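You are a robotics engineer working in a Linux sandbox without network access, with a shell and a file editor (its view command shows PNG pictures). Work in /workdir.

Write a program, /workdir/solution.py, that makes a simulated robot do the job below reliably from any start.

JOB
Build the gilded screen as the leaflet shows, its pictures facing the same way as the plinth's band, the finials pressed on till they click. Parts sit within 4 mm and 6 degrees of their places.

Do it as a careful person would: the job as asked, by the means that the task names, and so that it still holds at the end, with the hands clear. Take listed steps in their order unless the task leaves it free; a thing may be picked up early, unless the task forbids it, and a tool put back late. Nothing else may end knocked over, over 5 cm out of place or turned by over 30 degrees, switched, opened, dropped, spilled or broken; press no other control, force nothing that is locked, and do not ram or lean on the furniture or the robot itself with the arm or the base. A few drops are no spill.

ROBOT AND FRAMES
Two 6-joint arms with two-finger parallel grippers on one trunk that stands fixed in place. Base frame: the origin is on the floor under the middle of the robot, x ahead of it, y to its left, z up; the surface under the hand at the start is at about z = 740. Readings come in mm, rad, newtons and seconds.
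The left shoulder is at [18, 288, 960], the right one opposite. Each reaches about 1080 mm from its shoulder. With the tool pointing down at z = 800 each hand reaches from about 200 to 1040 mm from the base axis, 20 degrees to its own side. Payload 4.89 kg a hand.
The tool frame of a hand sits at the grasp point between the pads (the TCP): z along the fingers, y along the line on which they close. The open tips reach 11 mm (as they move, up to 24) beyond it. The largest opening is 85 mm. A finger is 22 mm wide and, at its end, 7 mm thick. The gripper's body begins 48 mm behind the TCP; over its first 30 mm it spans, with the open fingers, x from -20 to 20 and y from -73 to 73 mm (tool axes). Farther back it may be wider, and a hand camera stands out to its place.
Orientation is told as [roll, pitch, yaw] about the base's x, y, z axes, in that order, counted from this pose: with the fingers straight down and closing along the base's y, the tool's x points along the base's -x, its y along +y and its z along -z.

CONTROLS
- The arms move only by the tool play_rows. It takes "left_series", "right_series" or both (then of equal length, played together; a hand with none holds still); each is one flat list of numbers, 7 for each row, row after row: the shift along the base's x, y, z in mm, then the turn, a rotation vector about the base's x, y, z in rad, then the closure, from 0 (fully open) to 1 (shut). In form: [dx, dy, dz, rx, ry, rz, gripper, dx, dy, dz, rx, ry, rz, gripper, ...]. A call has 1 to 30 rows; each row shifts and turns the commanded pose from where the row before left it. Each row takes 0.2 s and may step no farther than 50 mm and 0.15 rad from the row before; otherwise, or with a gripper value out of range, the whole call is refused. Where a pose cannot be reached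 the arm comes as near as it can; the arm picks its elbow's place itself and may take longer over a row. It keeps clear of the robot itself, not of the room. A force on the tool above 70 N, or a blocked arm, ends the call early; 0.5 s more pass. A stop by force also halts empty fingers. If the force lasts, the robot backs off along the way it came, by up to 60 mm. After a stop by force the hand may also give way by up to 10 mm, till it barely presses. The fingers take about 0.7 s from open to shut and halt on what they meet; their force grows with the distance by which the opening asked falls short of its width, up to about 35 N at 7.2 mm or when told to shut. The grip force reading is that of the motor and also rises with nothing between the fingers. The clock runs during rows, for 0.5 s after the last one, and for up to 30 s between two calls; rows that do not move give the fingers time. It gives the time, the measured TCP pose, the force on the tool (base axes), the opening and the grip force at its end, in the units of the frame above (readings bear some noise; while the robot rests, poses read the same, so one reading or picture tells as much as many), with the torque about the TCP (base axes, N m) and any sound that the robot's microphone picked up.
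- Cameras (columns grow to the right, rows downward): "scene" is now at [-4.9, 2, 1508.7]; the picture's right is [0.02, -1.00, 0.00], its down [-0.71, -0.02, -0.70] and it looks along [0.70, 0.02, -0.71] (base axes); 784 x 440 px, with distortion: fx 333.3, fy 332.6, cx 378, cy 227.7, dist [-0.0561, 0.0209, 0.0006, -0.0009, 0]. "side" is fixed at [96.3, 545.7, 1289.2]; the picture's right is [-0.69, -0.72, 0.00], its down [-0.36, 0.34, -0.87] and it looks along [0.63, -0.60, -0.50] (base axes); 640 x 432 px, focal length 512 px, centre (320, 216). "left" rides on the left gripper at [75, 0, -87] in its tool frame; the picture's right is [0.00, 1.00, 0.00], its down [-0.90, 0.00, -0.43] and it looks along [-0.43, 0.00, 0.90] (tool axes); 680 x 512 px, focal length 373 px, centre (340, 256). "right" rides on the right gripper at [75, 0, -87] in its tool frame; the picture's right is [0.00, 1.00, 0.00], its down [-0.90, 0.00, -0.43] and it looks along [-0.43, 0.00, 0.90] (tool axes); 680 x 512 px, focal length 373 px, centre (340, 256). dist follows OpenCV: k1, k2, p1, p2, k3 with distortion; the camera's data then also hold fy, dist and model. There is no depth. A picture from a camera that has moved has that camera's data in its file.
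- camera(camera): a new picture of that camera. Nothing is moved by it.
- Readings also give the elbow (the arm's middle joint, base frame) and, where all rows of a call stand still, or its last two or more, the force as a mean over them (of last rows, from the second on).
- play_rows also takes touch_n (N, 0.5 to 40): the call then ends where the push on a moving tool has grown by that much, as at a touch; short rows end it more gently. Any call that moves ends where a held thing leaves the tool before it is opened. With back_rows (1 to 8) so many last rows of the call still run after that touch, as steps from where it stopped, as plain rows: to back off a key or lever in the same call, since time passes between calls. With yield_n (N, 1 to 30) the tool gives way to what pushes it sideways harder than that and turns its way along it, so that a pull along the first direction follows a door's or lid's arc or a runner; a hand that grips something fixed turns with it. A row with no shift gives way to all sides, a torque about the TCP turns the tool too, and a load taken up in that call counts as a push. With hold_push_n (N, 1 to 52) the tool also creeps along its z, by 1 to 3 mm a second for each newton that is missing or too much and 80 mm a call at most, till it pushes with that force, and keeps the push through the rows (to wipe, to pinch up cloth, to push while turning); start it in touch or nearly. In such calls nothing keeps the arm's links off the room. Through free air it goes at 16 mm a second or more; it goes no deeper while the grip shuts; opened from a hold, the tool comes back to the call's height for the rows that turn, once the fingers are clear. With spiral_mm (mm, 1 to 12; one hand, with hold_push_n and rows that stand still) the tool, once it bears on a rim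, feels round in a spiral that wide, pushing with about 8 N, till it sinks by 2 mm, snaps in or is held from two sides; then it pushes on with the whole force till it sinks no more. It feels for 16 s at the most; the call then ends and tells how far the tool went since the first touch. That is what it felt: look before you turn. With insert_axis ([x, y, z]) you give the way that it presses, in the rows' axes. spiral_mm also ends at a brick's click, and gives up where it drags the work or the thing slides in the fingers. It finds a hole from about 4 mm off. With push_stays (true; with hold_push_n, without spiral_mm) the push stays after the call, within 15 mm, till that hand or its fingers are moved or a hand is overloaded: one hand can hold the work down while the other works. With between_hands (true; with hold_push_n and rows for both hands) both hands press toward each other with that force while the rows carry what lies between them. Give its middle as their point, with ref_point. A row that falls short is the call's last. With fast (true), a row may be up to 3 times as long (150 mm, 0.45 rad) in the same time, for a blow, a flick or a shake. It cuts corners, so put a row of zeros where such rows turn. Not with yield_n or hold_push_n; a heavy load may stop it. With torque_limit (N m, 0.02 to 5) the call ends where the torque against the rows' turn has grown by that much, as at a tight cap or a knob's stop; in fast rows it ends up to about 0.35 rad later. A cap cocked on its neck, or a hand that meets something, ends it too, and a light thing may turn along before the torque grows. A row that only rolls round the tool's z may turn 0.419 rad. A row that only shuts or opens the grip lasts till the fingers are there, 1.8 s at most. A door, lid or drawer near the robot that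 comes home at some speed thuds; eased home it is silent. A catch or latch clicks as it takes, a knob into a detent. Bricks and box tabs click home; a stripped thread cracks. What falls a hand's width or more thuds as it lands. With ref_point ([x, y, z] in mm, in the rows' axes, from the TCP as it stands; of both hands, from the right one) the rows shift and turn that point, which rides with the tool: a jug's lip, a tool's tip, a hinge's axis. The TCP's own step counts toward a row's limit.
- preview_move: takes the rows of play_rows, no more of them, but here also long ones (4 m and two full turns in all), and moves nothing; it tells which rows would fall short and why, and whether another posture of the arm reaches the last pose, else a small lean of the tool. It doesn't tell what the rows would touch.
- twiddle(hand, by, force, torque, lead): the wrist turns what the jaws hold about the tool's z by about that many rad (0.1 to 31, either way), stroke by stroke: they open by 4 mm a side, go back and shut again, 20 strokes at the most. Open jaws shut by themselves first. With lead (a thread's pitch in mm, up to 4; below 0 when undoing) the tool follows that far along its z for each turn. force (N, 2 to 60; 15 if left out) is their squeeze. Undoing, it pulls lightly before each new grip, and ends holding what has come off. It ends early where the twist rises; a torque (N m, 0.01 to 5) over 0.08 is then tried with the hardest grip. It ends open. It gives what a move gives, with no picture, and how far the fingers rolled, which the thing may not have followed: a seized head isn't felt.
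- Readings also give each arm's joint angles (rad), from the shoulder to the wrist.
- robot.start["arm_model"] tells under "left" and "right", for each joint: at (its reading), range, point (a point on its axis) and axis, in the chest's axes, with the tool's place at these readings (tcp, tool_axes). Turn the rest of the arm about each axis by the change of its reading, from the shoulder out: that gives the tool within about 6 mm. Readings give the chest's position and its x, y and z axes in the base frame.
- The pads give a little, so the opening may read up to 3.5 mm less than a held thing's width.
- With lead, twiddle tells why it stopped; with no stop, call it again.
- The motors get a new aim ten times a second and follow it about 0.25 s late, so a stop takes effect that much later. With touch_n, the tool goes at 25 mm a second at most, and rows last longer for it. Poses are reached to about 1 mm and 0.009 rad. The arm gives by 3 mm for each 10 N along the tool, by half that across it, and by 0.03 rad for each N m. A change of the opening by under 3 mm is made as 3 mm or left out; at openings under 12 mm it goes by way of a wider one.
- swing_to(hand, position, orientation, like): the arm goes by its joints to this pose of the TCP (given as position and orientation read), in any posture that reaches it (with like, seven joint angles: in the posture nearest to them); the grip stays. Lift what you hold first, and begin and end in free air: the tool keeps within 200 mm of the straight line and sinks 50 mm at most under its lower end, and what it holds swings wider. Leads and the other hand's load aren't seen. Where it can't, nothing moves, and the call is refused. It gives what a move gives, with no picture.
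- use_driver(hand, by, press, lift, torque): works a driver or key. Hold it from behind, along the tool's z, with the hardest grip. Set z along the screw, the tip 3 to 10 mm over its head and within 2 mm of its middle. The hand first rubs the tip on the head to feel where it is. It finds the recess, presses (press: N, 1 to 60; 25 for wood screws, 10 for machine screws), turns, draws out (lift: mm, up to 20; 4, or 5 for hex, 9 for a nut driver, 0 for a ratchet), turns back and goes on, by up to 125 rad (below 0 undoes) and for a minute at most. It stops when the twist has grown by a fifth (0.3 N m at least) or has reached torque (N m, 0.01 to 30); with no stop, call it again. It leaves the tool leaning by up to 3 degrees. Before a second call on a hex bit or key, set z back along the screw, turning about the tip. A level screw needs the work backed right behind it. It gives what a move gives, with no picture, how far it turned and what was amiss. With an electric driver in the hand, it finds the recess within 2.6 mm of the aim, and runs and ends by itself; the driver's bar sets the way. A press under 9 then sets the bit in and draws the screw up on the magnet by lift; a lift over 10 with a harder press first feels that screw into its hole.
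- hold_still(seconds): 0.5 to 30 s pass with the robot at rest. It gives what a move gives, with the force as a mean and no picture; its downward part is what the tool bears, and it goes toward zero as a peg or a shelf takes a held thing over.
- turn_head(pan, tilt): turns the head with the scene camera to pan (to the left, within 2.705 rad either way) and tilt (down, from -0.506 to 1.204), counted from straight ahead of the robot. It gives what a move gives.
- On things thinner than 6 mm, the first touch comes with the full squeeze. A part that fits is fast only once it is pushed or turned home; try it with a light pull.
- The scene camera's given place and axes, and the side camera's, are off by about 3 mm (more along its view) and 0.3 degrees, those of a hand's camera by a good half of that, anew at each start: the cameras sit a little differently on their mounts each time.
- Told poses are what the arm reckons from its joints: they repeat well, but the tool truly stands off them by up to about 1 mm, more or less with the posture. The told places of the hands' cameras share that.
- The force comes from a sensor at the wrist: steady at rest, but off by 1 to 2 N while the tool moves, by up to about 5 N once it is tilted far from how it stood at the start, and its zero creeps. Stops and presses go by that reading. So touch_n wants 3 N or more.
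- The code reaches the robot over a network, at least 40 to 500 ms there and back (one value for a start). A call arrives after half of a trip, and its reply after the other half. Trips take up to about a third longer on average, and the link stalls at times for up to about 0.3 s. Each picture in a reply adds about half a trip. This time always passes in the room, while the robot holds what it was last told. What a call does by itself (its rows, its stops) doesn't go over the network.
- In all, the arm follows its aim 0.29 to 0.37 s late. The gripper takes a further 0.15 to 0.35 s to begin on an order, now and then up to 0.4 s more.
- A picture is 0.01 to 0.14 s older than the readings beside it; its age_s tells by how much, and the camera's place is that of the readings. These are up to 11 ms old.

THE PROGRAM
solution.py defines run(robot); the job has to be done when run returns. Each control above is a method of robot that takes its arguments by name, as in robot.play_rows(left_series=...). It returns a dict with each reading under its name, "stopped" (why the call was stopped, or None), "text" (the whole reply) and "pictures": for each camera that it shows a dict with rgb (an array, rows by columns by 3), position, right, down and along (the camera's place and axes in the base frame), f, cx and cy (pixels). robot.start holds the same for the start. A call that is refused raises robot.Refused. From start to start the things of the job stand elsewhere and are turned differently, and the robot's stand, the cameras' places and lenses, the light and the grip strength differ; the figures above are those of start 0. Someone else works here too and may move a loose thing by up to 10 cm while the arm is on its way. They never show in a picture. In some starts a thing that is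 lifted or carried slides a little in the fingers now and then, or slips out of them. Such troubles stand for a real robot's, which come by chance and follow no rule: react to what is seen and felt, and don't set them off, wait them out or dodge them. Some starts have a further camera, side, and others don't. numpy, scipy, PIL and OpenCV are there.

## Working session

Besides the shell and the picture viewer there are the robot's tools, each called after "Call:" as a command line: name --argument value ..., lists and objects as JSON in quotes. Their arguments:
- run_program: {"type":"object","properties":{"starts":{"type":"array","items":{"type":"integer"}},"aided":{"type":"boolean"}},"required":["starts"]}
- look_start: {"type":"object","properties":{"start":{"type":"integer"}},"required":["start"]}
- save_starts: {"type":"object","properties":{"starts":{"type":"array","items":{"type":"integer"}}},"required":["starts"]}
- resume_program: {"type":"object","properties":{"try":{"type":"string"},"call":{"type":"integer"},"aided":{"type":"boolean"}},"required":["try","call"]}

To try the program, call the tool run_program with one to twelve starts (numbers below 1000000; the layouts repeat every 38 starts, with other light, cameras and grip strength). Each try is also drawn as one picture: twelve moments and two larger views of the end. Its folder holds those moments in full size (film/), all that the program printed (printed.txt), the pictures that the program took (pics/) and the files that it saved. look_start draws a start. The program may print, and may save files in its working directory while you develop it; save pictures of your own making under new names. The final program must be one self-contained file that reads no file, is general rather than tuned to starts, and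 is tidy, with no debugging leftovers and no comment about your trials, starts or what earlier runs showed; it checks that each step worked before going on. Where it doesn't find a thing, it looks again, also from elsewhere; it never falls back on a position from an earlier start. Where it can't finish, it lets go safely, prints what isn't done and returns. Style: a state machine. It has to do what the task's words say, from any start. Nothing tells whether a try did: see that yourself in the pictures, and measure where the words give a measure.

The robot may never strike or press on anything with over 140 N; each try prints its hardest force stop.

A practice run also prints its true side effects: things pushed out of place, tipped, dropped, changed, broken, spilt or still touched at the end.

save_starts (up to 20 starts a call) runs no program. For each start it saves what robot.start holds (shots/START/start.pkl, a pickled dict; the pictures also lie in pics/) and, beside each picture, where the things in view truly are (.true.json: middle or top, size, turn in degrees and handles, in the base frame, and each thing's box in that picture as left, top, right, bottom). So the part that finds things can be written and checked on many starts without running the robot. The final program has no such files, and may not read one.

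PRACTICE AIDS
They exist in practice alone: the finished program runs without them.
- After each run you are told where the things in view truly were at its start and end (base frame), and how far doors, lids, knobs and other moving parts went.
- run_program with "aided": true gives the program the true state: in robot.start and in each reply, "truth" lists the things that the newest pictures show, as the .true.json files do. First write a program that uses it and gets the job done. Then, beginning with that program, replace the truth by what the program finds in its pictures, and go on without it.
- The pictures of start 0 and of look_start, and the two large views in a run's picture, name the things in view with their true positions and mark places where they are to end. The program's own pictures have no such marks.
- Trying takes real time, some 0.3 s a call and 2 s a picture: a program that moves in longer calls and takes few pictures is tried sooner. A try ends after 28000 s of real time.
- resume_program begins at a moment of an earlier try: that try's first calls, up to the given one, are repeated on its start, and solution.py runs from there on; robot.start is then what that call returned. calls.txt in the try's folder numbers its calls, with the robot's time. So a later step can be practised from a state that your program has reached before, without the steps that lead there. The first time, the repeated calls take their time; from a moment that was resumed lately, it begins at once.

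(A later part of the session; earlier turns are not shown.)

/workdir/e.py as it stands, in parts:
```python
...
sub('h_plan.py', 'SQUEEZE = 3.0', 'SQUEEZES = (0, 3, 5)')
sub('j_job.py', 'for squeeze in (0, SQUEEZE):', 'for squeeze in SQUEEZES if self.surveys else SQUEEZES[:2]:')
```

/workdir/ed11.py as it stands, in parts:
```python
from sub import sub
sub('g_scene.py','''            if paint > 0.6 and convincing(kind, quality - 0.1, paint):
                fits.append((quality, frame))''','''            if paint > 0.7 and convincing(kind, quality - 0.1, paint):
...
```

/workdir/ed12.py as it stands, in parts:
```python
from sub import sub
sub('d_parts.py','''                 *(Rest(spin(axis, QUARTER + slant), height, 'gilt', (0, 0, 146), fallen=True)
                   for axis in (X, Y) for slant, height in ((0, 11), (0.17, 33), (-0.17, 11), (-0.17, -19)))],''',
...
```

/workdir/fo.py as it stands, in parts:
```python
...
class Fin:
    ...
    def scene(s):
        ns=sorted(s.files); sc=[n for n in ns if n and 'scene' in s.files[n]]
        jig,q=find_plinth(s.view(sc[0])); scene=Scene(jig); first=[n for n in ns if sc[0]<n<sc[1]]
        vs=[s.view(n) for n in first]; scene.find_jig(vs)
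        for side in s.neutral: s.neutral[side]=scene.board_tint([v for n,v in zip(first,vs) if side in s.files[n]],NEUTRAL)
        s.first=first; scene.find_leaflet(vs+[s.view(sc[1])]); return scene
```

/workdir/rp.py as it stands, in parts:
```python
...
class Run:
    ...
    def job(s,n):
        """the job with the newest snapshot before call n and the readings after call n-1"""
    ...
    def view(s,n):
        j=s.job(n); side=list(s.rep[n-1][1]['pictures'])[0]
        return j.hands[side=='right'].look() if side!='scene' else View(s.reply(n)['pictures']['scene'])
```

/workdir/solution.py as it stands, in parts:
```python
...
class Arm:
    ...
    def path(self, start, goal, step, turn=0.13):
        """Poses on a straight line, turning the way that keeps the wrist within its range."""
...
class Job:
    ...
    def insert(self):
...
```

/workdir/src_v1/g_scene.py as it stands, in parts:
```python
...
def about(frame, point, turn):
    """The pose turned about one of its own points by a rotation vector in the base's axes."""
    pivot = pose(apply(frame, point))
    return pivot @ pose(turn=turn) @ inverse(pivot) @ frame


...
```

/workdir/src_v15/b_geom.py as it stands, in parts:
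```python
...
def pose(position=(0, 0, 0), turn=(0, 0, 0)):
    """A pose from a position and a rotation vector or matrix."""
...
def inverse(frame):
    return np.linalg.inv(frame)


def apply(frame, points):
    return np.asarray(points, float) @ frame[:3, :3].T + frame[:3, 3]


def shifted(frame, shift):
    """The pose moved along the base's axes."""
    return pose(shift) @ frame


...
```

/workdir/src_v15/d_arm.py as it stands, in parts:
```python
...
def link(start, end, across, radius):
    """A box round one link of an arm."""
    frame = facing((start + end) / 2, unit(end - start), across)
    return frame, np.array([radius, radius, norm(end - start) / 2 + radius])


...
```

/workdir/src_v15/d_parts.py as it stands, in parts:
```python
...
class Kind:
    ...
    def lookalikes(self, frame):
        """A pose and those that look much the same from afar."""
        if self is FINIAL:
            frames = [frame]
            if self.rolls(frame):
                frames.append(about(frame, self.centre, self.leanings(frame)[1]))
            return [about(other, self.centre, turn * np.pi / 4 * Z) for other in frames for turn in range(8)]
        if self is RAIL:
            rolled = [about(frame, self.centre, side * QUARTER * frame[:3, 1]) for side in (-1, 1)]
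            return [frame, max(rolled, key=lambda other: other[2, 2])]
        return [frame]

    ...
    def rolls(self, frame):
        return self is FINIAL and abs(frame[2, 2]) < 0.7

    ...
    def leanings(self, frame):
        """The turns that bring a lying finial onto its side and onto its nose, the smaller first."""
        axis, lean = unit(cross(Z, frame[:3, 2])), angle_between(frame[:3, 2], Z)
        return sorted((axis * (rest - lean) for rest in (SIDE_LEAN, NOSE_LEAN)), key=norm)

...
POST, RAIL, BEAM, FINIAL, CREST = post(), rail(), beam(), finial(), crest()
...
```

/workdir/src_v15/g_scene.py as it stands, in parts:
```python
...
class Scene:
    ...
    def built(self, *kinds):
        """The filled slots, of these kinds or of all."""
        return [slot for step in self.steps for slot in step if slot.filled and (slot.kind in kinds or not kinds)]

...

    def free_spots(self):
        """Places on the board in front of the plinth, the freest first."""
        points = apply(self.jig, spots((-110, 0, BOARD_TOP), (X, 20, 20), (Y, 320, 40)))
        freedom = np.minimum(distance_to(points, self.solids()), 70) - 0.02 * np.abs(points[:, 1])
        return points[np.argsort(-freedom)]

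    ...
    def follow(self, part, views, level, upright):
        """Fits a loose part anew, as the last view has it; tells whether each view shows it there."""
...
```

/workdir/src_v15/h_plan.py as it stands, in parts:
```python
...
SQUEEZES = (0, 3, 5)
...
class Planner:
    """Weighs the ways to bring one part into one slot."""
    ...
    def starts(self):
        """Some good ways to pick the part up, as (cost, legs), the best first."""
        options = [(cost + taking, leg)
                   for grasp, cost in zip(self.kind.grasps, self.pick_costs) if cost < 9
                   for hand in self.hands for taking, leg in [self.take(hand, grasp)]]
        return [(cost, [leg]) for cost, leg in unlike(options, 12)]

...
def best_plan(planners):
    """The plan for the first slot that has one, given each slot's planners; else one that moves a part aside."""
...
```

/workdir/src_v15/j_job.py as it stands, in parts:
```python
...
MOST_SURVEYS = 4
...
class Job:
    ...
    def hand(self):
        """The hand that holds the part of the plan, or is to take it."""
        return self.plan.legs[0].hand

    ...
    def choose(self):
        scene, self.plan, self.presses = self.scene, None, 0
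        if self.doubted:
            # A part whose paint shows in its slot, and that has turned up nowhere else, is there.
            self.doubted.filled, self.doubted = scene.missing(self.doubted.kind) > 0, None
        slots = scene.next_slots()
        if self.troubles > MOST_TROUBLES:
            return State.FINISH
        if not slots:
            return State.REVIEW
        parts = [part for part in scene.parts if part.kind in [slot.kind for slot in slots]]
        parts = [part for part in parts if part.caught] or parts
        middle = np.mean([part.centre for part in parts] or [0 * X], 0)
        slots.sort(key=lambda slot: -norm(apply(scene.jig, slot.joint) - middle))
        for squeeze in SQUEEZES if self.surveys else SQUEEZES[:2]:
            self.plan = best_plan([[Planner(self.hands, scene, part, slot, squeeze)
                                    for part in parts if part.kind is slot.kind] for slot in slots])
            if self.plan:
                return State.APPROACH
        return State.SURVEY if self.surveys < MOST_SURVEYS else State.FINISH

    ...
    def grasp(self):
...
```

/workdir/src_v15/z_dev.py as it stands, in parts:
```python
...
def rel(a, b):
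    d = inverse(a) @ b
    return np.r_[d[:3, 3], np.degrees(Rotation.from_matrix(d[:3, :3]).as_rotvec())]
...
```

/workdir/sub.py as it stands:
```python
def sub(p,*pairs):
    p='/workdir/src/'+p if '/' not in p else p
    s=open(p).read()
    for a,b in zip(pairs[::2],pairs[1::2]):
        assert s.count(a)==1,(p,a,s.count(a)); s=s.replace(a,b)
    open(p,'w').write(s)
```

```bash
cd /workdir; cat > t105.py <<'E'
from rp import *
r=Run('040_start251')
print(sorted(r.R['snaps']))
for n in (min(r.R['snaps']),515,625,670,712,757,804):
    j=r.job(n+1); sc=j.scene
    for p in [p for p in sc.parts if p.kind is FINIAL and apply(inverse(sc.jig),p.centre)[0]>50]:
        out=[]
        for sq in (0,3,5):
            P=Planner(j.hands,sc,p,sc.steps[5][2],sq); out.append([(round(c,1),l[0].hand.side,l[0].grasp.width) for c,l in P.starts[:2]])
        print(n,apply(inverse(sc.jig),p.centre).round(1),(inverse(sc.jig)@p.pose)[:3,2].round(2),'leaf',(inverse(sc.jig)@sc.leaflet[0][0])[:3,3].round(),(inverse(sc.jig)@sc.leaflet[0][0])[:3,0].round(2),out,flush=True)
E
OMP_NUM_THREADS=1 timeout 560 python t105.py; cat src/d_arm.py
```

```text
[47, 83, 111, 140, 168, 198, 228, 258, 289, 320, 349, 376, 423, 453, 487, 515, 545, 573, 600, 625, 670, 712, 757, 804]
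47 [ 78.7  47.4 -20.2] [0.79 0.61 0.09] leaf [303.  19.  58.] [ 0.83  0.12 -0.54] [[(np.float64(1.5), 'right', 20.8), (np.float64(1.5), 'right', 20.8)], [(np.float64(0.9), 'right', 20.8), (np.float64(0.9), 'right', 20.8)], [(np.float64(0.6), 'right', 20.8), (np.float64(0.6), 'right', 20.8)]]
515 [ 80.1  42.7 -20.7] [0.79 0.6  0.09] leaf [302.  18.  58.] [ 0.83  0.12 -0.54] [[(np.float64(2.7), 'right', 20.8)], [(np.float64(1.4), 'right', 20.8), (np.float64(2.8), 'right', 20.8)], [(np.float64(1.0), 'right', 20.8), (np.float64(1.7), 'right', 20.8)]]
625 [ 80.6  43.2 -20.7] [0.79 0.61 0.09] leaf [303.  20.  58.] [ 0.83  0.12 -0.54] [[], [], [(np.float64(4.3), 'left', 20.8)]]
670 [ 80.8  44.1 -23.4] [0.81 0.58 0.09] leaf [296.  20.  64.] [ 0.87  0.13 -0.48] [[], [], []]
712 [ 81.2  42.7 -21.9] [0.82 0.57 0.09] leaf [298.  18.  61.] [ 0.85  0.12 -0.51] [[], [], []]
757 [ 79.6  43.7 -20.6] [0.81 0.58 0.09] leaf [298.  19.  63.] [ 0.86  0.13 -0.49] [[], [], []]
804 [ 81.9  42.9 -18.8] [0.8  0.59 0.09] leaf [293.  20.  71.] [ 0.87  0.12 -0.47] [[], [], []]


# ------------------------------------------------------------------ the robot's build

WIDEST = 85.0
CAMERA = np.array([75.0, 0.0, -87.0])


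def finger_tip(opening):
    """How far the finger tips reach beyond the TCP."""
    return np.sqrt(57.15 ** 2 - (opening / 2 - 6) ** 2) - 33


def finger_boxes(opening):
    """The fingers and their linkage, in the tool's frame."""
    pad, tip, outer = opening / 2, finger_tip(opening), 63 + opening / 8
    boxes = [box((-20, 20), (-outer, outer), (-90, -48))]
    for side in (-1, 1):
        boxes += [box((-11, 11), side * np.array([pad, pad + 7.5]), (tip - 38, tip)),
                  box((-8, 8), side * np.array([pad + 7, pad + 14]), (tip - 38, tip - 6)),
                  box((-17, 17), side * np.array([pad, pad + 32]), (tip - 55, tip - 36)),
                  box((-20, 20), side * np.array([pad, (pad + 36 + outer) / 2]), (-60, tip - 54))]
    return boxes


HAND_BOXES = [box((-38, 38), (-38, 38), (-200, -97)), box((-56, 30), (-17, 17), (-128, -84)),
              box((30, 104), (-19, 19), (-135, -81))]


def gripper_boxes(tool, opening):
    return placed(tool, finger_boxes(opening) + HAND_BOXES)


def pad_marks(opening):
    """The lines on the finger pads by which a hand's camera is calibrated."""
    pad, tip = opening / 2 + 0.4, finger_tip(opening)
    marks = []
    for side in (-1, 1):
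        marks += [line((x, side * (pad + y), tip - 35.5), (x, side * (pad + y), tip - 5), 1.5)
                  for x, y in ((-10.9, 0), (11, 1.3), (11, 6.6))]
        marks += [line((-6, side * pad, tip), (6, side * pad, tip), 1.5),
                  line((-9, side * pad, tip - 37.5), (9, side * pad, tip - 37.5), 2),
                  line((11, side * (pad + 1.8), tip - 37.5), (11, side * (pad + 6.1), tip - 37.5), 0.7)]
    return Shape(marks=marks)


def link(start, end, across, radius):
    """A box round one link of an arm."""
    frame = facing((start + end) / 2, unit(end - start), across)
    return frame, np.array([radius, radius, norm(end - start) / 2 + radius])


class Arm:
    """Where the links of one arm stand for a pose of its tool, with the elbow up."""

    UPPER, FORE, WRIST, HAND, OFFSET = 425.0, 392.0, 100.0, 242.0, 134.0
    BEND = 4.74

    def __init__(self, base):
        self.base = base
        self.offset = -np.sign(base[1]) * self.OFFSET

    def wrist(self, position, along):
        """The wrist's centre, the axis of the elbow, and the tool's x when it is not twisted."""
        centre = position - self.HAND * along
        x, y, _ = centre - self.base
        across = heading(np.arctan2(y, x) - np.arcsin(self.offset / max(np.hypot(x, y), 150)) + QUARTER)
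        return centre, across, unit(cross(across, along))

    def twist(self, tool):
        _, _, zero = self.wrist(tool[:3, 3], tool[:3, 2])
        return np.arctan2(-zero @ tool[:3, 1], zero @ tool[:3, 0])

    def forearm(self, centre, across, zero):
        """The two ends of the forearm: at the elbow and at the wrist."""
        end = centre + self.WRIST * zero - self.offset * across
        reach, ahead = norm(end - self.base), unit(end - self.base)
        foot = min((self.UPPER ** 2 - self.FORE ** 2 + reach ** 2) / (2 * reach), self.UPPER)
        return self.base + foot * ahead + np.sqrt(self.UPPER ** 2 - foot ** 2) * cross(ahead, across), end

    def spare(self, tool):
        """About how many mm the pose lies inside what the arm reaches in this posture."""
        centre, across, zero = self.wrist(tool[:3, 3], tool[:3, 2])
        elbow, end = self.forearm(centre, across, zero)
        reach, ahead = norm(end - self.base), cross(across, Z)
        bend = (QUARTER + np.arctan2(elbow[2] - end[2], (end - elbow) @ ahead)
                + np.arctan2(-zero[2], -zero @ ahead))
        return min(self.UPPER + self.FORE - 6 - reach, reach - 260, centre[0] - 240, 500 * (self.BEND - bend),
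                   300 * (2.98 - abs(self.twist(tool))), 600 * (0.85 - abs(across @ tool[:3, 2])),
                   300 * (0.3 - tool[2, 2]))

    def boxes(self, tool):
        centre, across, zero = self.wrist(tool[:3, 3], tool[:3, 2])
        elbow, end = self.forearm(centre, across, zero)
        knuckle, aside = centre + self.WRIST * zero, self.offset * across
        return [link(centre, centre + 30 * tool[:3, 2], zero, 44), link(centre, knuckle, across, 44),
                link(knuckle, end, zero, 44), link(elbow, end, across, 48),
                link(self.base + aside, elbow + aside, across, 62)]

    def path(self, start, goal, step, turn=0.13):
        """Poses on a straight line, turning the way that keeps the wrist within its range."""
        swing = unit(np.cross(start[:3, 2], goal[:3, 2])) * angle_between(start[:3, 2], goal[:3, 2])
        first, last = self.twist(start), self.twist(goal)
        count = 1 + int(norm(goal[:3, 3] - start[:3, 3]) / step)
        while True:
            poses = [start]
            for share in np.arange(1, count + 1) / count:
                position = start[:3, 3] + share * (goal[:3, 3] - start[:3, 3])
                along = pose(turn=share * swing)[:3, :3] @ start[:3, 2]
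                zero = self.wrist(position, along)[2]
                poses.append(facing(position, along, cross(along, zero))
                             @ spin(Z, first + share * (last - first)))
            most = max(norm(turn_between(a, b)) for a, b in zip(poses, poses[1:]))
            if most <= turn or count > 150:
                return poses[1:]
            count = int(count * most / turn) + 1
```

```bash
cd /workdir; export PYTHONPATH=.; python - <<'E'
from sub import sub
sub('j_job.py', """        parts = [part for part in parts if part.caught] or parts
""", """        # What lies behind the screen gets harder to reach with each part that goes on.
        parts = ([part for part in parts if part.caught]
                 or [part for part in parts if scene.screens(part) and self.surveys < MOST_SURVEYS - 1] or parts)
""")
sub('g_scene.py', """    def free_spots(self):
""", """    def screens(self, part):
        \"\"\"Whether the screen stands between the robot and a part.\"\"\"
        x, y, _ = apply(inverse(self.jig), part.centre)
        return x > 30 and abs(y) < 180

    def free_spots(self):
""")
E
cat > t106.py <<'E'
from rp import *
import sys,time
rng=np.random.default_rng(1)
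best={23: '040_start251',30: '027_start182',28: '027_start180',  7: '040_start273',  9: '029_start199', 10: '029_start200', 18: '027_start170',0: '033_start190'}
for L in list(best)[int(sys.argv[1])::2]:
    r=Run(best[L]); n=min(r.R['snaps']); j=r.job(n+1); sc=j.scene
    for st in sc.steps[:5]:
        for s in st: s.filled=True
    sc.parts=[p for p in sc.parts if not sc.built(p.kind)]
    for p in [p for p in sc.parts if p.kind is FINIAL and sc.screens(p)]:
        base=p.pose; out=[]
        for k in range(7 if L in (23,30) else 4):
            p.pose=about(shifted(base,rng.normal(0,2,3)*(1,1,.5)),FINIAL.centre,rng.normal(0,.05)*Z); code='X'
            for sq in SQUEEZES:
                pl=best_plan([[Planner(j.hands,sc,p,s,sq)] for s in sc.steps[5][:1]])
                if pl: code=f"{sq}{'a' if pl.twin is None else 'd'}{pl.cost:.1f}"; break
            out.append(code)
        p.pose=base
        print(L,apply(inverse(sc.jig),p.centre).round(),*out,flush=True)
E
export OMP_NUM_THREADS=1; (timeout 560 python t106.py 0 > /tmp/a0.txt 2>&1 &); timeout 560 python t106.py 1 > /tmp/a1.txt 2>&1; sleep 20; cat /tmp/a0.txt /tmp/a1.txt
```

```text
Traceback (most recent call last):
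  File "/workdir/t106.py", line 1, in <module>
    from rp import *
  File "/workdir/rp.py", line 2, in <module>
    from dv import *
  File "/workdir/dv.py", line 3, in <module>
    for f in sorted(glob.glob('/workdir/src/[a-y]_*.py')): exec(compile(open(f).read(),f,'exec'))
                                                           ~~~~^^^^^^^^^^^^^^^^^^^^^^^^^^^^^^^^^^
  File "/workdir/src/a_head.py", line 12, in <module>
    import cv2
ModuleNotFoundError: No module named 'cv2'
Traceback (most recent call last):
  File "/workdir/t106.py", line 1, in <module>
    from rp import *
  File "/workdir/rp.py", line 2, in <module>
    from dv import *
  File "/workdir/dv.py", line 3, in <module>
    for f in sorted(glob.glob('/workdir/src/[a-y]_*.py')): exec(compile(open(f).read(),f,'exec'))
                                                           ~~~~^^^^^^^^^^^^^^^^^^^^^^^^^^^^^^^^^^
  File "/workdir/src/a_head.py", line 12, in <module>
    import cv2
ModuleNotFoundError: No module named 'cv2'
```

```bash
cd /workdir; diff -r src src_v15; export OMP_NUM_THREADS=1; (timeout 560 python t106.py 0 > /tmp/a0.txt 2>&1 &); timeout 560 python t106.py 1 > /tmp/a1.txt 2>&1; sleep 20; cat /tmp/a0.txt /tmp/a1.txt
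```

```text
diff -r src/g_scene.py src_v15/g_scene.py
307,311d306
<     def screens(self, part):
<         """Whether the screen stands between the robot and a part."""
<         x, y, _ = apply(inverse(self.jig), part.centre)
<         return x > 30 and abs(y) < 180
< 
diff -r src/j_job.py src_v15/j_job.py
176,178c176
<         # What lies behind the screen gets harder to reach with each part that goes on.
<         parts = ([part for part in parts if part.caught]
<                  or [part for part in parts if scene.screens(part) and self.surveys < MOST_SURVEYS - 1] or parts)
---
>         parts = [part for part in parts if part.caught] or parts
23 [ 79.  47. -20.] 0a2.8 0a3.8 3a1.8 3a2.8 0a4.2 3a2.8 3a2.8
28 [110. 104. -21.] 0a2.2 0d4.5 0d7.3 0d7.7
9 [ 94. -41. -21.] 0a2.4 0d6.4 0d4.3 0d4.3
18 [ 83.  36. -21.] 0d3.9 0d3.9 0d4.3 0d3.9
18 [103. 123. -22.] 0d3.7 0d3.7 0d3.7 0d3.7
30 [ 85. -25. -20.] 3d8.2 3a2.8 3a2.8 3a3.1 3d9.1 3a3.0 3d6.7
7 [ 79. 115. -19.] 0d4.9 0d6.6 0d6.4 0d7.0
10 [ 86. 130. -22.] 0d6.5 0d5.3 0d5.2 0d4.8
0 [ 85. 134. -19.] 0d4.9 0d4.3 0d6.2 0d5.3
```

```bash
cd /workdir; cat build.py; python build.py dev resume=040_start251:515; sed -n 513,517p runs/040_start251/calls.txt | cut -c1-160
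```

```text
"""build.py final | dev [stop=N] [resume=RUN:CALL] [exp=file]"""
import sys,glob,pickle,base64
src=''.join(open(f).read() for f in sorted(glob.glob('/workdir/src/[a-y]_*.py')))
if sys.argv[1]=='dev':
    o=dict(a.split('=') for a in sys.argv[2:]); res=None
    if 'resume' in o:
        r,c=o['resume'].split(':'); res=base64.b64encode(pickle.dumps(pickle.load(open(f'/workdir/runs/{r}/rec.pkl','rb'))['snaps'][int(c)])).decode()
    src+=f"\nSTOP_AT={o.get('stop',99)}\nRESUME={res!r}\n"+open('/workdir/src/z_dev.py').read()
    if 'exp' in o: src+='\n'+open(o['exp']).read()
open('/workdir/solution.py','w').write(src); compile(src,'solution.py','exec')
513 1613.9 s play_rows
514 1614.5 s camera
515 1615.4 s camera
516 1650.5 s play_rows
517 1652.8 s play_rows
```

Call:
resume_program --try "040_start251" --call 515

```text
start 251: the program ran to its end; ended at 2458 s after 215 calls; force stops 0; side effects: none; picture: runs/041_start251/film.png
truly, at the start (base frame, mm): grooved post middle [844.0, 265.0, 848.0], turned -90.0 degrees; grooved post middle [844.0, 210.0, 848.0], turned -90.0 degrees; grooved post middle [844.0, 155.0, 848.0], turned -90.0 degrees; grooved post middle [844.0, 100.0, 848.0], turned -90.0 degrees; short green panel middle [804.0, -440.0, 776.0], turned -90.0 degrees; gilded rail middle [887.0, 186.0, 760.0], turned 91.0 degrees; short green panel middle [749.0, -340.0, 776.0], turned -90.0 degrees; gilded rail middle [750.0, 158.0, 760.0], turned -177.0 degrees; short green panel middle [749.0, -440.0, 776.0], turned -90.0 degrees; gilded rail middle [910.0, 297.0, 756.0], turned -16.0 degrees; lily panel middle [859.0, -440.0, 792.0], turned -90.0 degrees; olive panel middle [804.0, -340.0, 792.0], turned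 -90.0 degrees; star panel middle [859.0, -340.0, 792.0], turned -90.0 degrees; top beam middle [637.0, -95.0, 761.0], turned -90.0 degrees; sun crest middle [689.0, -440.0, 789.0], turned -90.0 degrees; acorn finial middle [608.0, 285.0, 763.0], turned 47.0 degrees
truly, at the end (base frame, mm): grooved post middle [764.0, -136.0, 852.0], turned -91.0 degrees; grooved post middle [764.0, -54.0, 852.0], turned -92.0 degrees; grooved post middle [764.0, 28.0, 852.0], turned -89.0 degrees; grooved post middle [764.0, -218.0, 852.0], turned 90.0 degrees; short green panel middle [764.0, -177.0, 802.0], turned -91.0 degrees; gilded rail middle [764.0, -12.0, 830.0], turned 90.0 degrees; short green panel middle [764.0, -94.0, 802.0], turned -90.0 degrees; gilded rail middle [764.0, -177.0, 830.0], turned -90.0 degrees; short green panel middle [764.0, -14.0, 802.0], turned -89.0 degrees; gilded rail middle [764.0, -95.0, 830.0], turned -89.0 degrees; lily panel middle [764.0, -13.0, 874.0], turned -90.0 degrees; olive panel middle [763.0, -94.0, 874.0], turned -90.0 degrees; star panel middle [763.0, -178.0, 874.0], turned -90.0 degrees; top beam middle [764.0, -95.0, 921.0], turned -90.0 degrees; sun crest middle [764.0, -95.0, 951.0], turned -89.0 degrees; acorn finial middle [764.0, -54.0, 948.0], turned 159.0 degrees
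built 19 calls 215 t 2458 real 1105 cpu 319 MB 180 APP:fini
```

```bash
cd /workdir; grep -v 'camera {' runs/041_start251/log.txt | grep -v '^  paint' | head -90 | cut -c1-210
```

```text
CHOOSE call 0 t 0 real 0
  plan finial -123.0 cost 2.67 sink 0 from [80.1 42.7 -20.7] [('right', 20.8, 42.8, [-17.8, 0.0, 23.0], [1.0, -0.0, 0.0])]
APPROACH call 0 t 0 real 14
   #1 l 19 rows [-165.0 679.0 67.0]  -> [439.9 589.3 1099.5] F [0.0 0.1 1.1] w 85.3  
   #2 r 2 rows [0.0 0.0 0.0]  -> [764.8 -95.5 1013.3] F [1.4 0.3 -0.3] w 85.3  
   #3 r 3 rows [0.0 0.0 40.0]  -> [764.7 -95.5 1053.8] F [1.2 0.4 -0.3] w 85.3  
   #4 r 9 rows [117.0 22.0 -183.0]  -> [881.7 -72.8 869.9] F [0.8 0.6 0.2] w 85.3  
   #5 r 2 rows [0.0 0.0 -39.0]  -> [881.6 -73.4 831.0] F [1.0 0.1 0.7] w 85.3  
  follow finial True q 0.78 [-1.5 -0.4 0.0 1.4 -0.0 -0.1]
   #7 r 2 rows [0.0 0.0 0.0]  -> [881.6 -73.4 831.1] F [1.3 0.4 0.4] w 42.9  
   #8 r 4 rows [0.0 0.0 40.0] {'touch_n': 12} -> [881.7 -73.5 871.5] F [0.9 0.7 0.2] w 42.9  
   #9 r 28 rows [-32.0 24.0 35.0] {'touch_n': 12} -> [849.0 -48.7 906.3] F [1.3 0.3 -0.2] w 42.9  
   #10 r 8 rows [0.0 -1.0 -90.0] {'touch_n': 12} -> [849.1 -50.3 816.0] F [1.6 0.5 0.3] w 42.9  
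  follow finial True q 0.73 [1.4 1.3 1.2 0.8 0.0 -0.1]
GRASP call 11 t 1667.0 real 59
   #12 r 2 rows [1.0 2.0 -1.0]  -> [850.0 -48.0 815.1] F [1.3 0.2 0.4] w 42.9  
   #13 r 13 rows [2.0 1.0 -35.0] {'touch_n': 5} -> [853.0 -46.3 779.8] F [1.5 0.3 0.8] w 42.9  
   #14 r 2 rows [0.0 0.0 0.0]  -> [852.9 -46.2 779.9] F [1.4 0.3 0.6] w 20.8  
   #15 r 7 rows [0.0 0.0 40.0]  -> [852.9 -46.2 819.9] F [1.6 0.4 0.1] w 20.8  
SET_DOWN call 15 t 1681.7 real 72
   #16 r 5 rows [0.0 0.0 150.0]  -> [852.5 -46.1 970.1] F [1.0 0.3 -0.2] w 20.8  
   #17 r 25 rows [-232.0 16.0 110.0]  -> [620.2 -29.5 1081.1] F [1.6 1.0 -0.1] w 20.5  
   #18 r 22 rows [15.0 14.0 -265.0]  -> [634.7 -15.2 816.0] F [1.2 0.3 0.4] w 20.5  
   #19 r 25 rows [0.0 0.0 -47.0] {'touch_n': 4} -> [634.9 -15.0 781.0] F [1.4 0.9 1.0] w 20.5 stopped in row 20 (right hand): touch 
   #20 r 2 rows [0.0 0.0 0.0]  -> [634.9 -15.1 781.0] F [1.1 0.4 0.6] w 29.2  
   #21 r 17 rows [-6.2 0.2 71.7] {'touch_n': 8} -> [629.3 -15.0 853.1] F [1.1 0.0 0.1] w 29.2  
  PRINT Looking for the finial again.
SEARCH call 21 t 1712.4 real 109
   #22 r 28 rows [-189.0 -575.0 247.0]  -> [439.7 -589.6 1098.6] F [1.1 0.9 0.5] w 29.2  
   #23 l 17 rows [105.0 -573.0 -169.0]  -> [544.8 16.5 929.9] F [0.1 1.7 0.6] w 85.3  
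   #25 l 8 rows [129.0 16.0 6.0]  -> [673.3 32.8 936.0] F [-0.8 0.2 0.8] w 85.3  
   #27 l 23 rows [-233.0 557.0 164.0]  -> [440.8 589.1 1101.4] F [-0.3 0.2 0.8] w 85.3  
   #28 r 2 rows [0.0 0.0 0.0]  -> [439.7 -589.7 1098.6] F [1.2 0.9 0.2] w 85.3  
   #29 r 16 rows [105.0 543.0 -168.0]  -> [544.2 -46.6 930.3] F [1.0 0.3 0.3] w 85.3  
   #31 r 8 rows [130.0 -15.0 6.0]  -> [675.1 -61.7 936.6] F [0.9 0.8 0.5] w 85.3  
   #33 r 22 rows [-235.0 -528.0 163.0]  -> [439.8 -588.5 1101.0] F [1.1 0.6 0.3] w 85.3  
  search finial False [([-151.0, 380.0, -19.0], 0.54), ([-187.0, 320.0, -31.0], 0.57), ([-126.0, 310.0, -16.0], 0.49), ([-138.0, 80.0, -20.0], 0.55)] 7s
CHOOSE call 33 t 1758.5 real 158
  plan finial -123.0 cost 1.36 sink 0 from [-125.7 309.8 -16.4] [('right', 20.8, 42.8, [0.0, 0.0, 33.3], [0.0, 0.0, -1.0])]
APPROACH call 33 t 1758.5 real 186
   #34 r 22 rows [225.0 760.0 -272.0]  -> [664.3 171.2 827.6] F [0.5 0.0 0.7] w 85.3  
  follow finial True q 0.77 [0.3 0.8 -0.2 -0.0 -0.0 -135.0]
   #36 r 2 rows [0.0 0.0 0.0]  -> [664.1 171.3 827.5] F [0.6 0.1 0.5] w 43.5  
  TROUBLE no free way for the right hand
  PRINT While trying to come near the part and see where it lies: no free way for the right hand.
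RECOVER call 36 t 1799.2 real 216
CHOOSE call 36 t 1799.2 real 216
  plan finial -123.0 cost 1.41 sink 0 from [-125.3 310.6 -16.6] [('right', 20.8, 42.8, [0.0, 0.0, 33.3], [0.0, 0.0, -1.0])]
APPROACH call 36 t 1799.2 real 235
   #37 r 2 rows [0.0 0.0 0.0]  -> [664.1 171.3 827.5] F [0.3 0.3 0.5] w 85.3  
   #38 r 11 rows [-55.0 73.0 7.0]  -> [609.9 244.0 834.6] F [0.6 -0.8 0.5] w 85.3  
  follow finial True q 0.71 [-0.9 0.1 -0.4 0.0 -0.0 45.0]
   #40 r 2 rows [0.0 0.0 0.0]  -> [609.7 244.0 834.4] F [0.4 -0.7 0.3] w 43.2  
   #41 r 19 rows [30.0 -28.0 -14.0]  -> [640.3 215.5 819.9] F [0.7 0.2 0.4] w 43.2  
  follow finial True q 0.7 [-0.0 -0.7 0.2 -0.0 0.0 0.0]
GRASP call 42 t 1836.2 real 268
   #43 r 2 rows [-1.0 0.0 1.0]  -> [639.3 215.8 821.4] F [1.2 0.0 0.3] w 43.2  
   #44 r 14 rows [0.0 0.0 -36.0] {'touch_n': 5} -> [639.3 215.6 784.7] F [1.2 0.2 0.8] w 43.2  
   #45 r 2 rows [0.0 0.0 0.0]  -> [639.3 215.6 784.9] F [1.2 0.2 1.0] w 20.5  
   #46 r 7 rows [0.0 0.0 40.0]  -> [639.4 215.6 825.4] F [1.3 0.1 0.4] w 20.5  
CARRY call 46 t 1849.0 real 281
   #47 r 14 rows [98.0 -434.0 211.0]  -> [736.8 -218.7 1035.8] F [1.1 0.7 0.2] w 20.5  
   #48 r 3 rows [29.0 1.0 -28.0]  -> [765.8 -217.6 1007.9] F [1.1 0.3 0.5] w 20.5  
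   #49 l 27 rows [274.0 -725.0 -103.0]  -> [712.7 -136.1 997.2] F [0.9 -0.7 -2.5] w 85.3  
ALIGN call 49 t 1863.6 real 297
  measure 2 q 0.68 off [1.3 1.2 45.5 0.2 -1.7] moved [-0.4 -0.8 1.2 -1.7 0.1 -0.0] anchor [-0.3 -0.3] jig [764.8 -94.9 782.4 0.0] 2s
   #52 r 2 rows [-1.0 0.0 -2.0]  -> [764.6 -217.2 1005.7] F [1.4 0.2 0.7] w 20.5  
   #53 r 8 rows [0.0 -1.0 -27.0] {'touch_n': 8} -> [764.6 -218.1 978.0] F [0.8 0.2 1.0] w 20.5  
  measure 2 q 0.62 off [0.1 -0.4 15.5 0.2 0.3] moved [0.2 0.4 0.2 0.4 0.5 -8.1] anchor [-0.2 -0.2] jig [764.5 -94.9 782.4 -0.0] 2s
PROBE call 55 t 1872.0 real 315
   #56 r 12 rows [0.0 0.0 -10.0] {'touch_n': 5} -> [764.7 -218.0 968.5] F [1.1 -0.1 0.7] w 20.5  
INSERT call 56 t 1879.8 real 321
   #57 r 13 rows [0.0 0.0 -11.0] {'touch_n': 5} -> [765.0 -217.9 964.8] F [0.8 0.2 1.9] w 20.5 stopped in row 9 (right hand): touch 
SNAP call 57 t 1882.7 real 329
   #58 r 16 rows [0.0 0.0 -14.0] {'touch_n': 20} -> [764.9 -217.7 963.3] F [1.7 1.1 2.1] w 20.5 stopped in row 15 (right hand): touch {'heard': 'snap'}
RELEASE call 58 t 1886.6 real 340
   #59 r 2 rows [0.0 0.0 0.0]  -> [765.1 -218.1 963.0] F [0.9 0.0 0.4] w 30.5  
   #60 r 17 rows [1.2 2.1 75.0] {'touch_n': 8} -> [765.9 -217.2 1037.6] F [1.2 0.4 0.1] w 30.5  
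CHECK call 60 t 1893.2 real 347
  measure 2 q 0.67 off [-0.3 0.0 0.9 0.3 0.4] moved [-0.1 0.0 1.0 0.4 -0.3 0.0] anchor [-0.0 -0.2] jig [764.8 -94.8 782.4 -0.0] 1s
CHOOSE call 62 t 1893.2 real 351
  plan finial -41.0 cost 3.59 sink 0 from [-138.0 79.6 -19.8] [('left', 20.8, 42.8, [-17.0, 0.0, 20.5], [1.0, -0.0, 0.0])]
APPROACH call 62 t 1893.2 real 358
   #63 r 17 rows [-326.0 -373.0 62.0]  -> [439.8 -589.3 1099.7] F [1.0 0.3 0.6] w 30.5  
   #64 l 21 rows [-124.0 164.0 -108.0]  -> [589.8 27.2 889.3] F [0.7 -1.4 -1.7] w 85.3  
   #65 l 4 rows [63.0 0.0 -63.0]  -> [652.2 27.2 826.6] F [0.0 -1.4 -1.9] w 85.3  
  follow finial True q 0.63 [-1.4 1.0 -1.8 0.4 -0.0 -0.0]
   #67 l 2 rows [0.0 0.0 0.0]  -> [652.3 27.3 826.6] F [0.1 -1.1 -1.8] w 43.5  
   #68 l 10 rows [-25.0 -42.0 -10.0]  -> [627.8 -14.8 816.9] F [0.2 1.1 0.9] w 43.5  
  follow finial True q 0.61 [0.9 -1.1 0.3 -0.3 -0.0 0.0]
```

```bash
cd /workdir; python - <<'E'
import sys; sys.path.insert(0,'.')
from sub import sub
sub('d_parts.py', """        if self is FINIAL:
            frames = [frame]
            if self.rolls(frame):
                frames.append(about(frame, self.centre, self.leanings(frame)[1]))
            return [about(other, self.centre, turn * np.pi / 4 * Z) for other in frames for turn in range(8)]
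""", """        if self.rolls(frame):
            frames = [frame, about(frame, self.centre, self.leanings(frame)[1])]
            return [about(other, self.centre, turn * np.pi / 4 * Z) for other in frames for turn in range(8)]
""")
E
grep -n 'lookalikes' src/*.py; awk 'length>120' src/[a-y]*.py; python build.py final; python -m pyflakes solution.py 2>&1 | head; grep -nE 'open\(|pickle|truth|start [0-9]|trial|debug|TODO' solution.py; grep -n '#' solution.py | cut -c1-170; cat src/a_head.py; md5sum solution.py; wc solution.py
```

```text
src/d_parts.py:94:    def lookalikes(self, frame):
src/g_scene.py:439:        rivals = [Part(kind, frame, part.holder) for frame in kind.lookalikes(part.pose)]
src/g_scene.py:459:        for height, start in itertools.product(np.arange(10, kind.stroke + 12, 16), kind.lookalikes(seat)[:2]):
python3.13: No module named pyflakes
16:# ------------------------------------------------------------------ poses and boxes
169:# ------------------------------------------------------------------ shapes
263:# ------------------------------------------------------------------ the robot's build
379:# ------------------------------------------------------------------ the kit
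381:# The jig's frame lies in the middle of the plinth's top; the band faces its -x.
528:# How far a finial leans where it lies on its side, and where it has tipped onto its nose.
667:# ------------------------------------------------------------------ pictures
674:# Each paint by its gold, red and light, counted from those of the bare board.
901:# ------------------------------------------------------------------ moving a hand
903:# The clearance kept by each box of a hand: palm, fingers, wrist with camera, arm.
905:# How far a hand stands back before it takes a part, how far once it is clear, and how much it opens to let go.
907:# How far from the tool's axis a camera has its target, clear of the fingers.
911:# The room that is left under a carried part, which may slide down between the pads.
913:# How near the two grippers may come to each other.
915:# The motors' aim moves in whole mm and in turns of this size.
1257:# ------------------------------------------------------------------ finding things
1630:            # The holders stand square to the plinth.
1768:# ------------------------------------------------------------------ choosing grasps
1771:# Where no grasp has room, the fingers may feel their way in with so much less clearance.
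2024:# ------------------------------------------------------------------ the job
2055:# How far above its seat a part may be seen and still count as home.
2058:# Where a part is tried, in turn, round the place that it was aimed at; sight is least sure along x.
2100:    # Finding things
2184:    # Taking a part
2189:            # A part whose paint shows in its slot, and that has turned up nowhere else, is there.
2197:        # What lies behind the screen gets harder to reach with each part that goes on.
2249:            # Drawn out askew, it would take the posts along.
2290:    # Setting a part in
2466:    # Troubles
2485:                # The part has slid through the fingers and hangs by a thinner end.
"""Builds the gilded screen: posts, green panels, rails, pictures, beam, finials, crest.

Every part is found by fitting its outline to pictures of the hand cameras, is measured again
in the fingers before it is set in, and is looked at once more when it has been let go.
Lengths are in mm and angles in rad; a pose is a 4 x 4 matrix in the robot's base frame.
"""
import copy
import enum
import functools
import itertools

import cv2
import numpy as np
from scipy.spatial.transform import Rotation
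9e29e4bcd00459a10339ecf2a6d48702  solution.py
  2519  15945 128378 solution.py
```

```bash
cd /workdir; cat > t107.py <<'E'
from rp import *
r=Run('041_start251')
import re
for n,prev in ((35,None),):
    j=r.job(34); sc=j.scene
    j.link.readings.setdefault('arm_model',None)
    p=min([p for p in sc.parts if p.kind is FINIAL],key=lambda p:-p.pose[2,2])
    print(p.pose.round(2)); b=p.pose.copy()
    v=r.view(35)
    print(sc.follow(p,[v],3,1.2),p.quality,rel(b,p.pose).round(1))
E
OMP_NUM_THREADS=1 python t107.py
```

```text
[[ 9.9000e-01  1.4000e-01 -0.0000e+00  6.3853e+02]
 [-1.4000e-01  9.9000e-01 -0.0000e+00  2.1441e+02]
 [ 0.0000e+00  0.0000e+00  1.0000e+00  7.5254e+02]
 [ 0.0000e+00  0.0000e+00  0.0000e+00  1.0000e+00]]
True 0.7680452639092071 [ 0.3  0.8 -0.2 -0.   0.   0. ]
```

```bash
cd /workdir; rm -rf src_v16; cp -r src src_v16; cp solution.py final_v16.py; ls runs | sed 's/.*start//' | sort -nu | tail -22 | tr '\n' ' '
```

```text
222 223 224 225 226 227 228 229 230 231 232 233 234 235 248 249 250 251 252 261 267 273 
```

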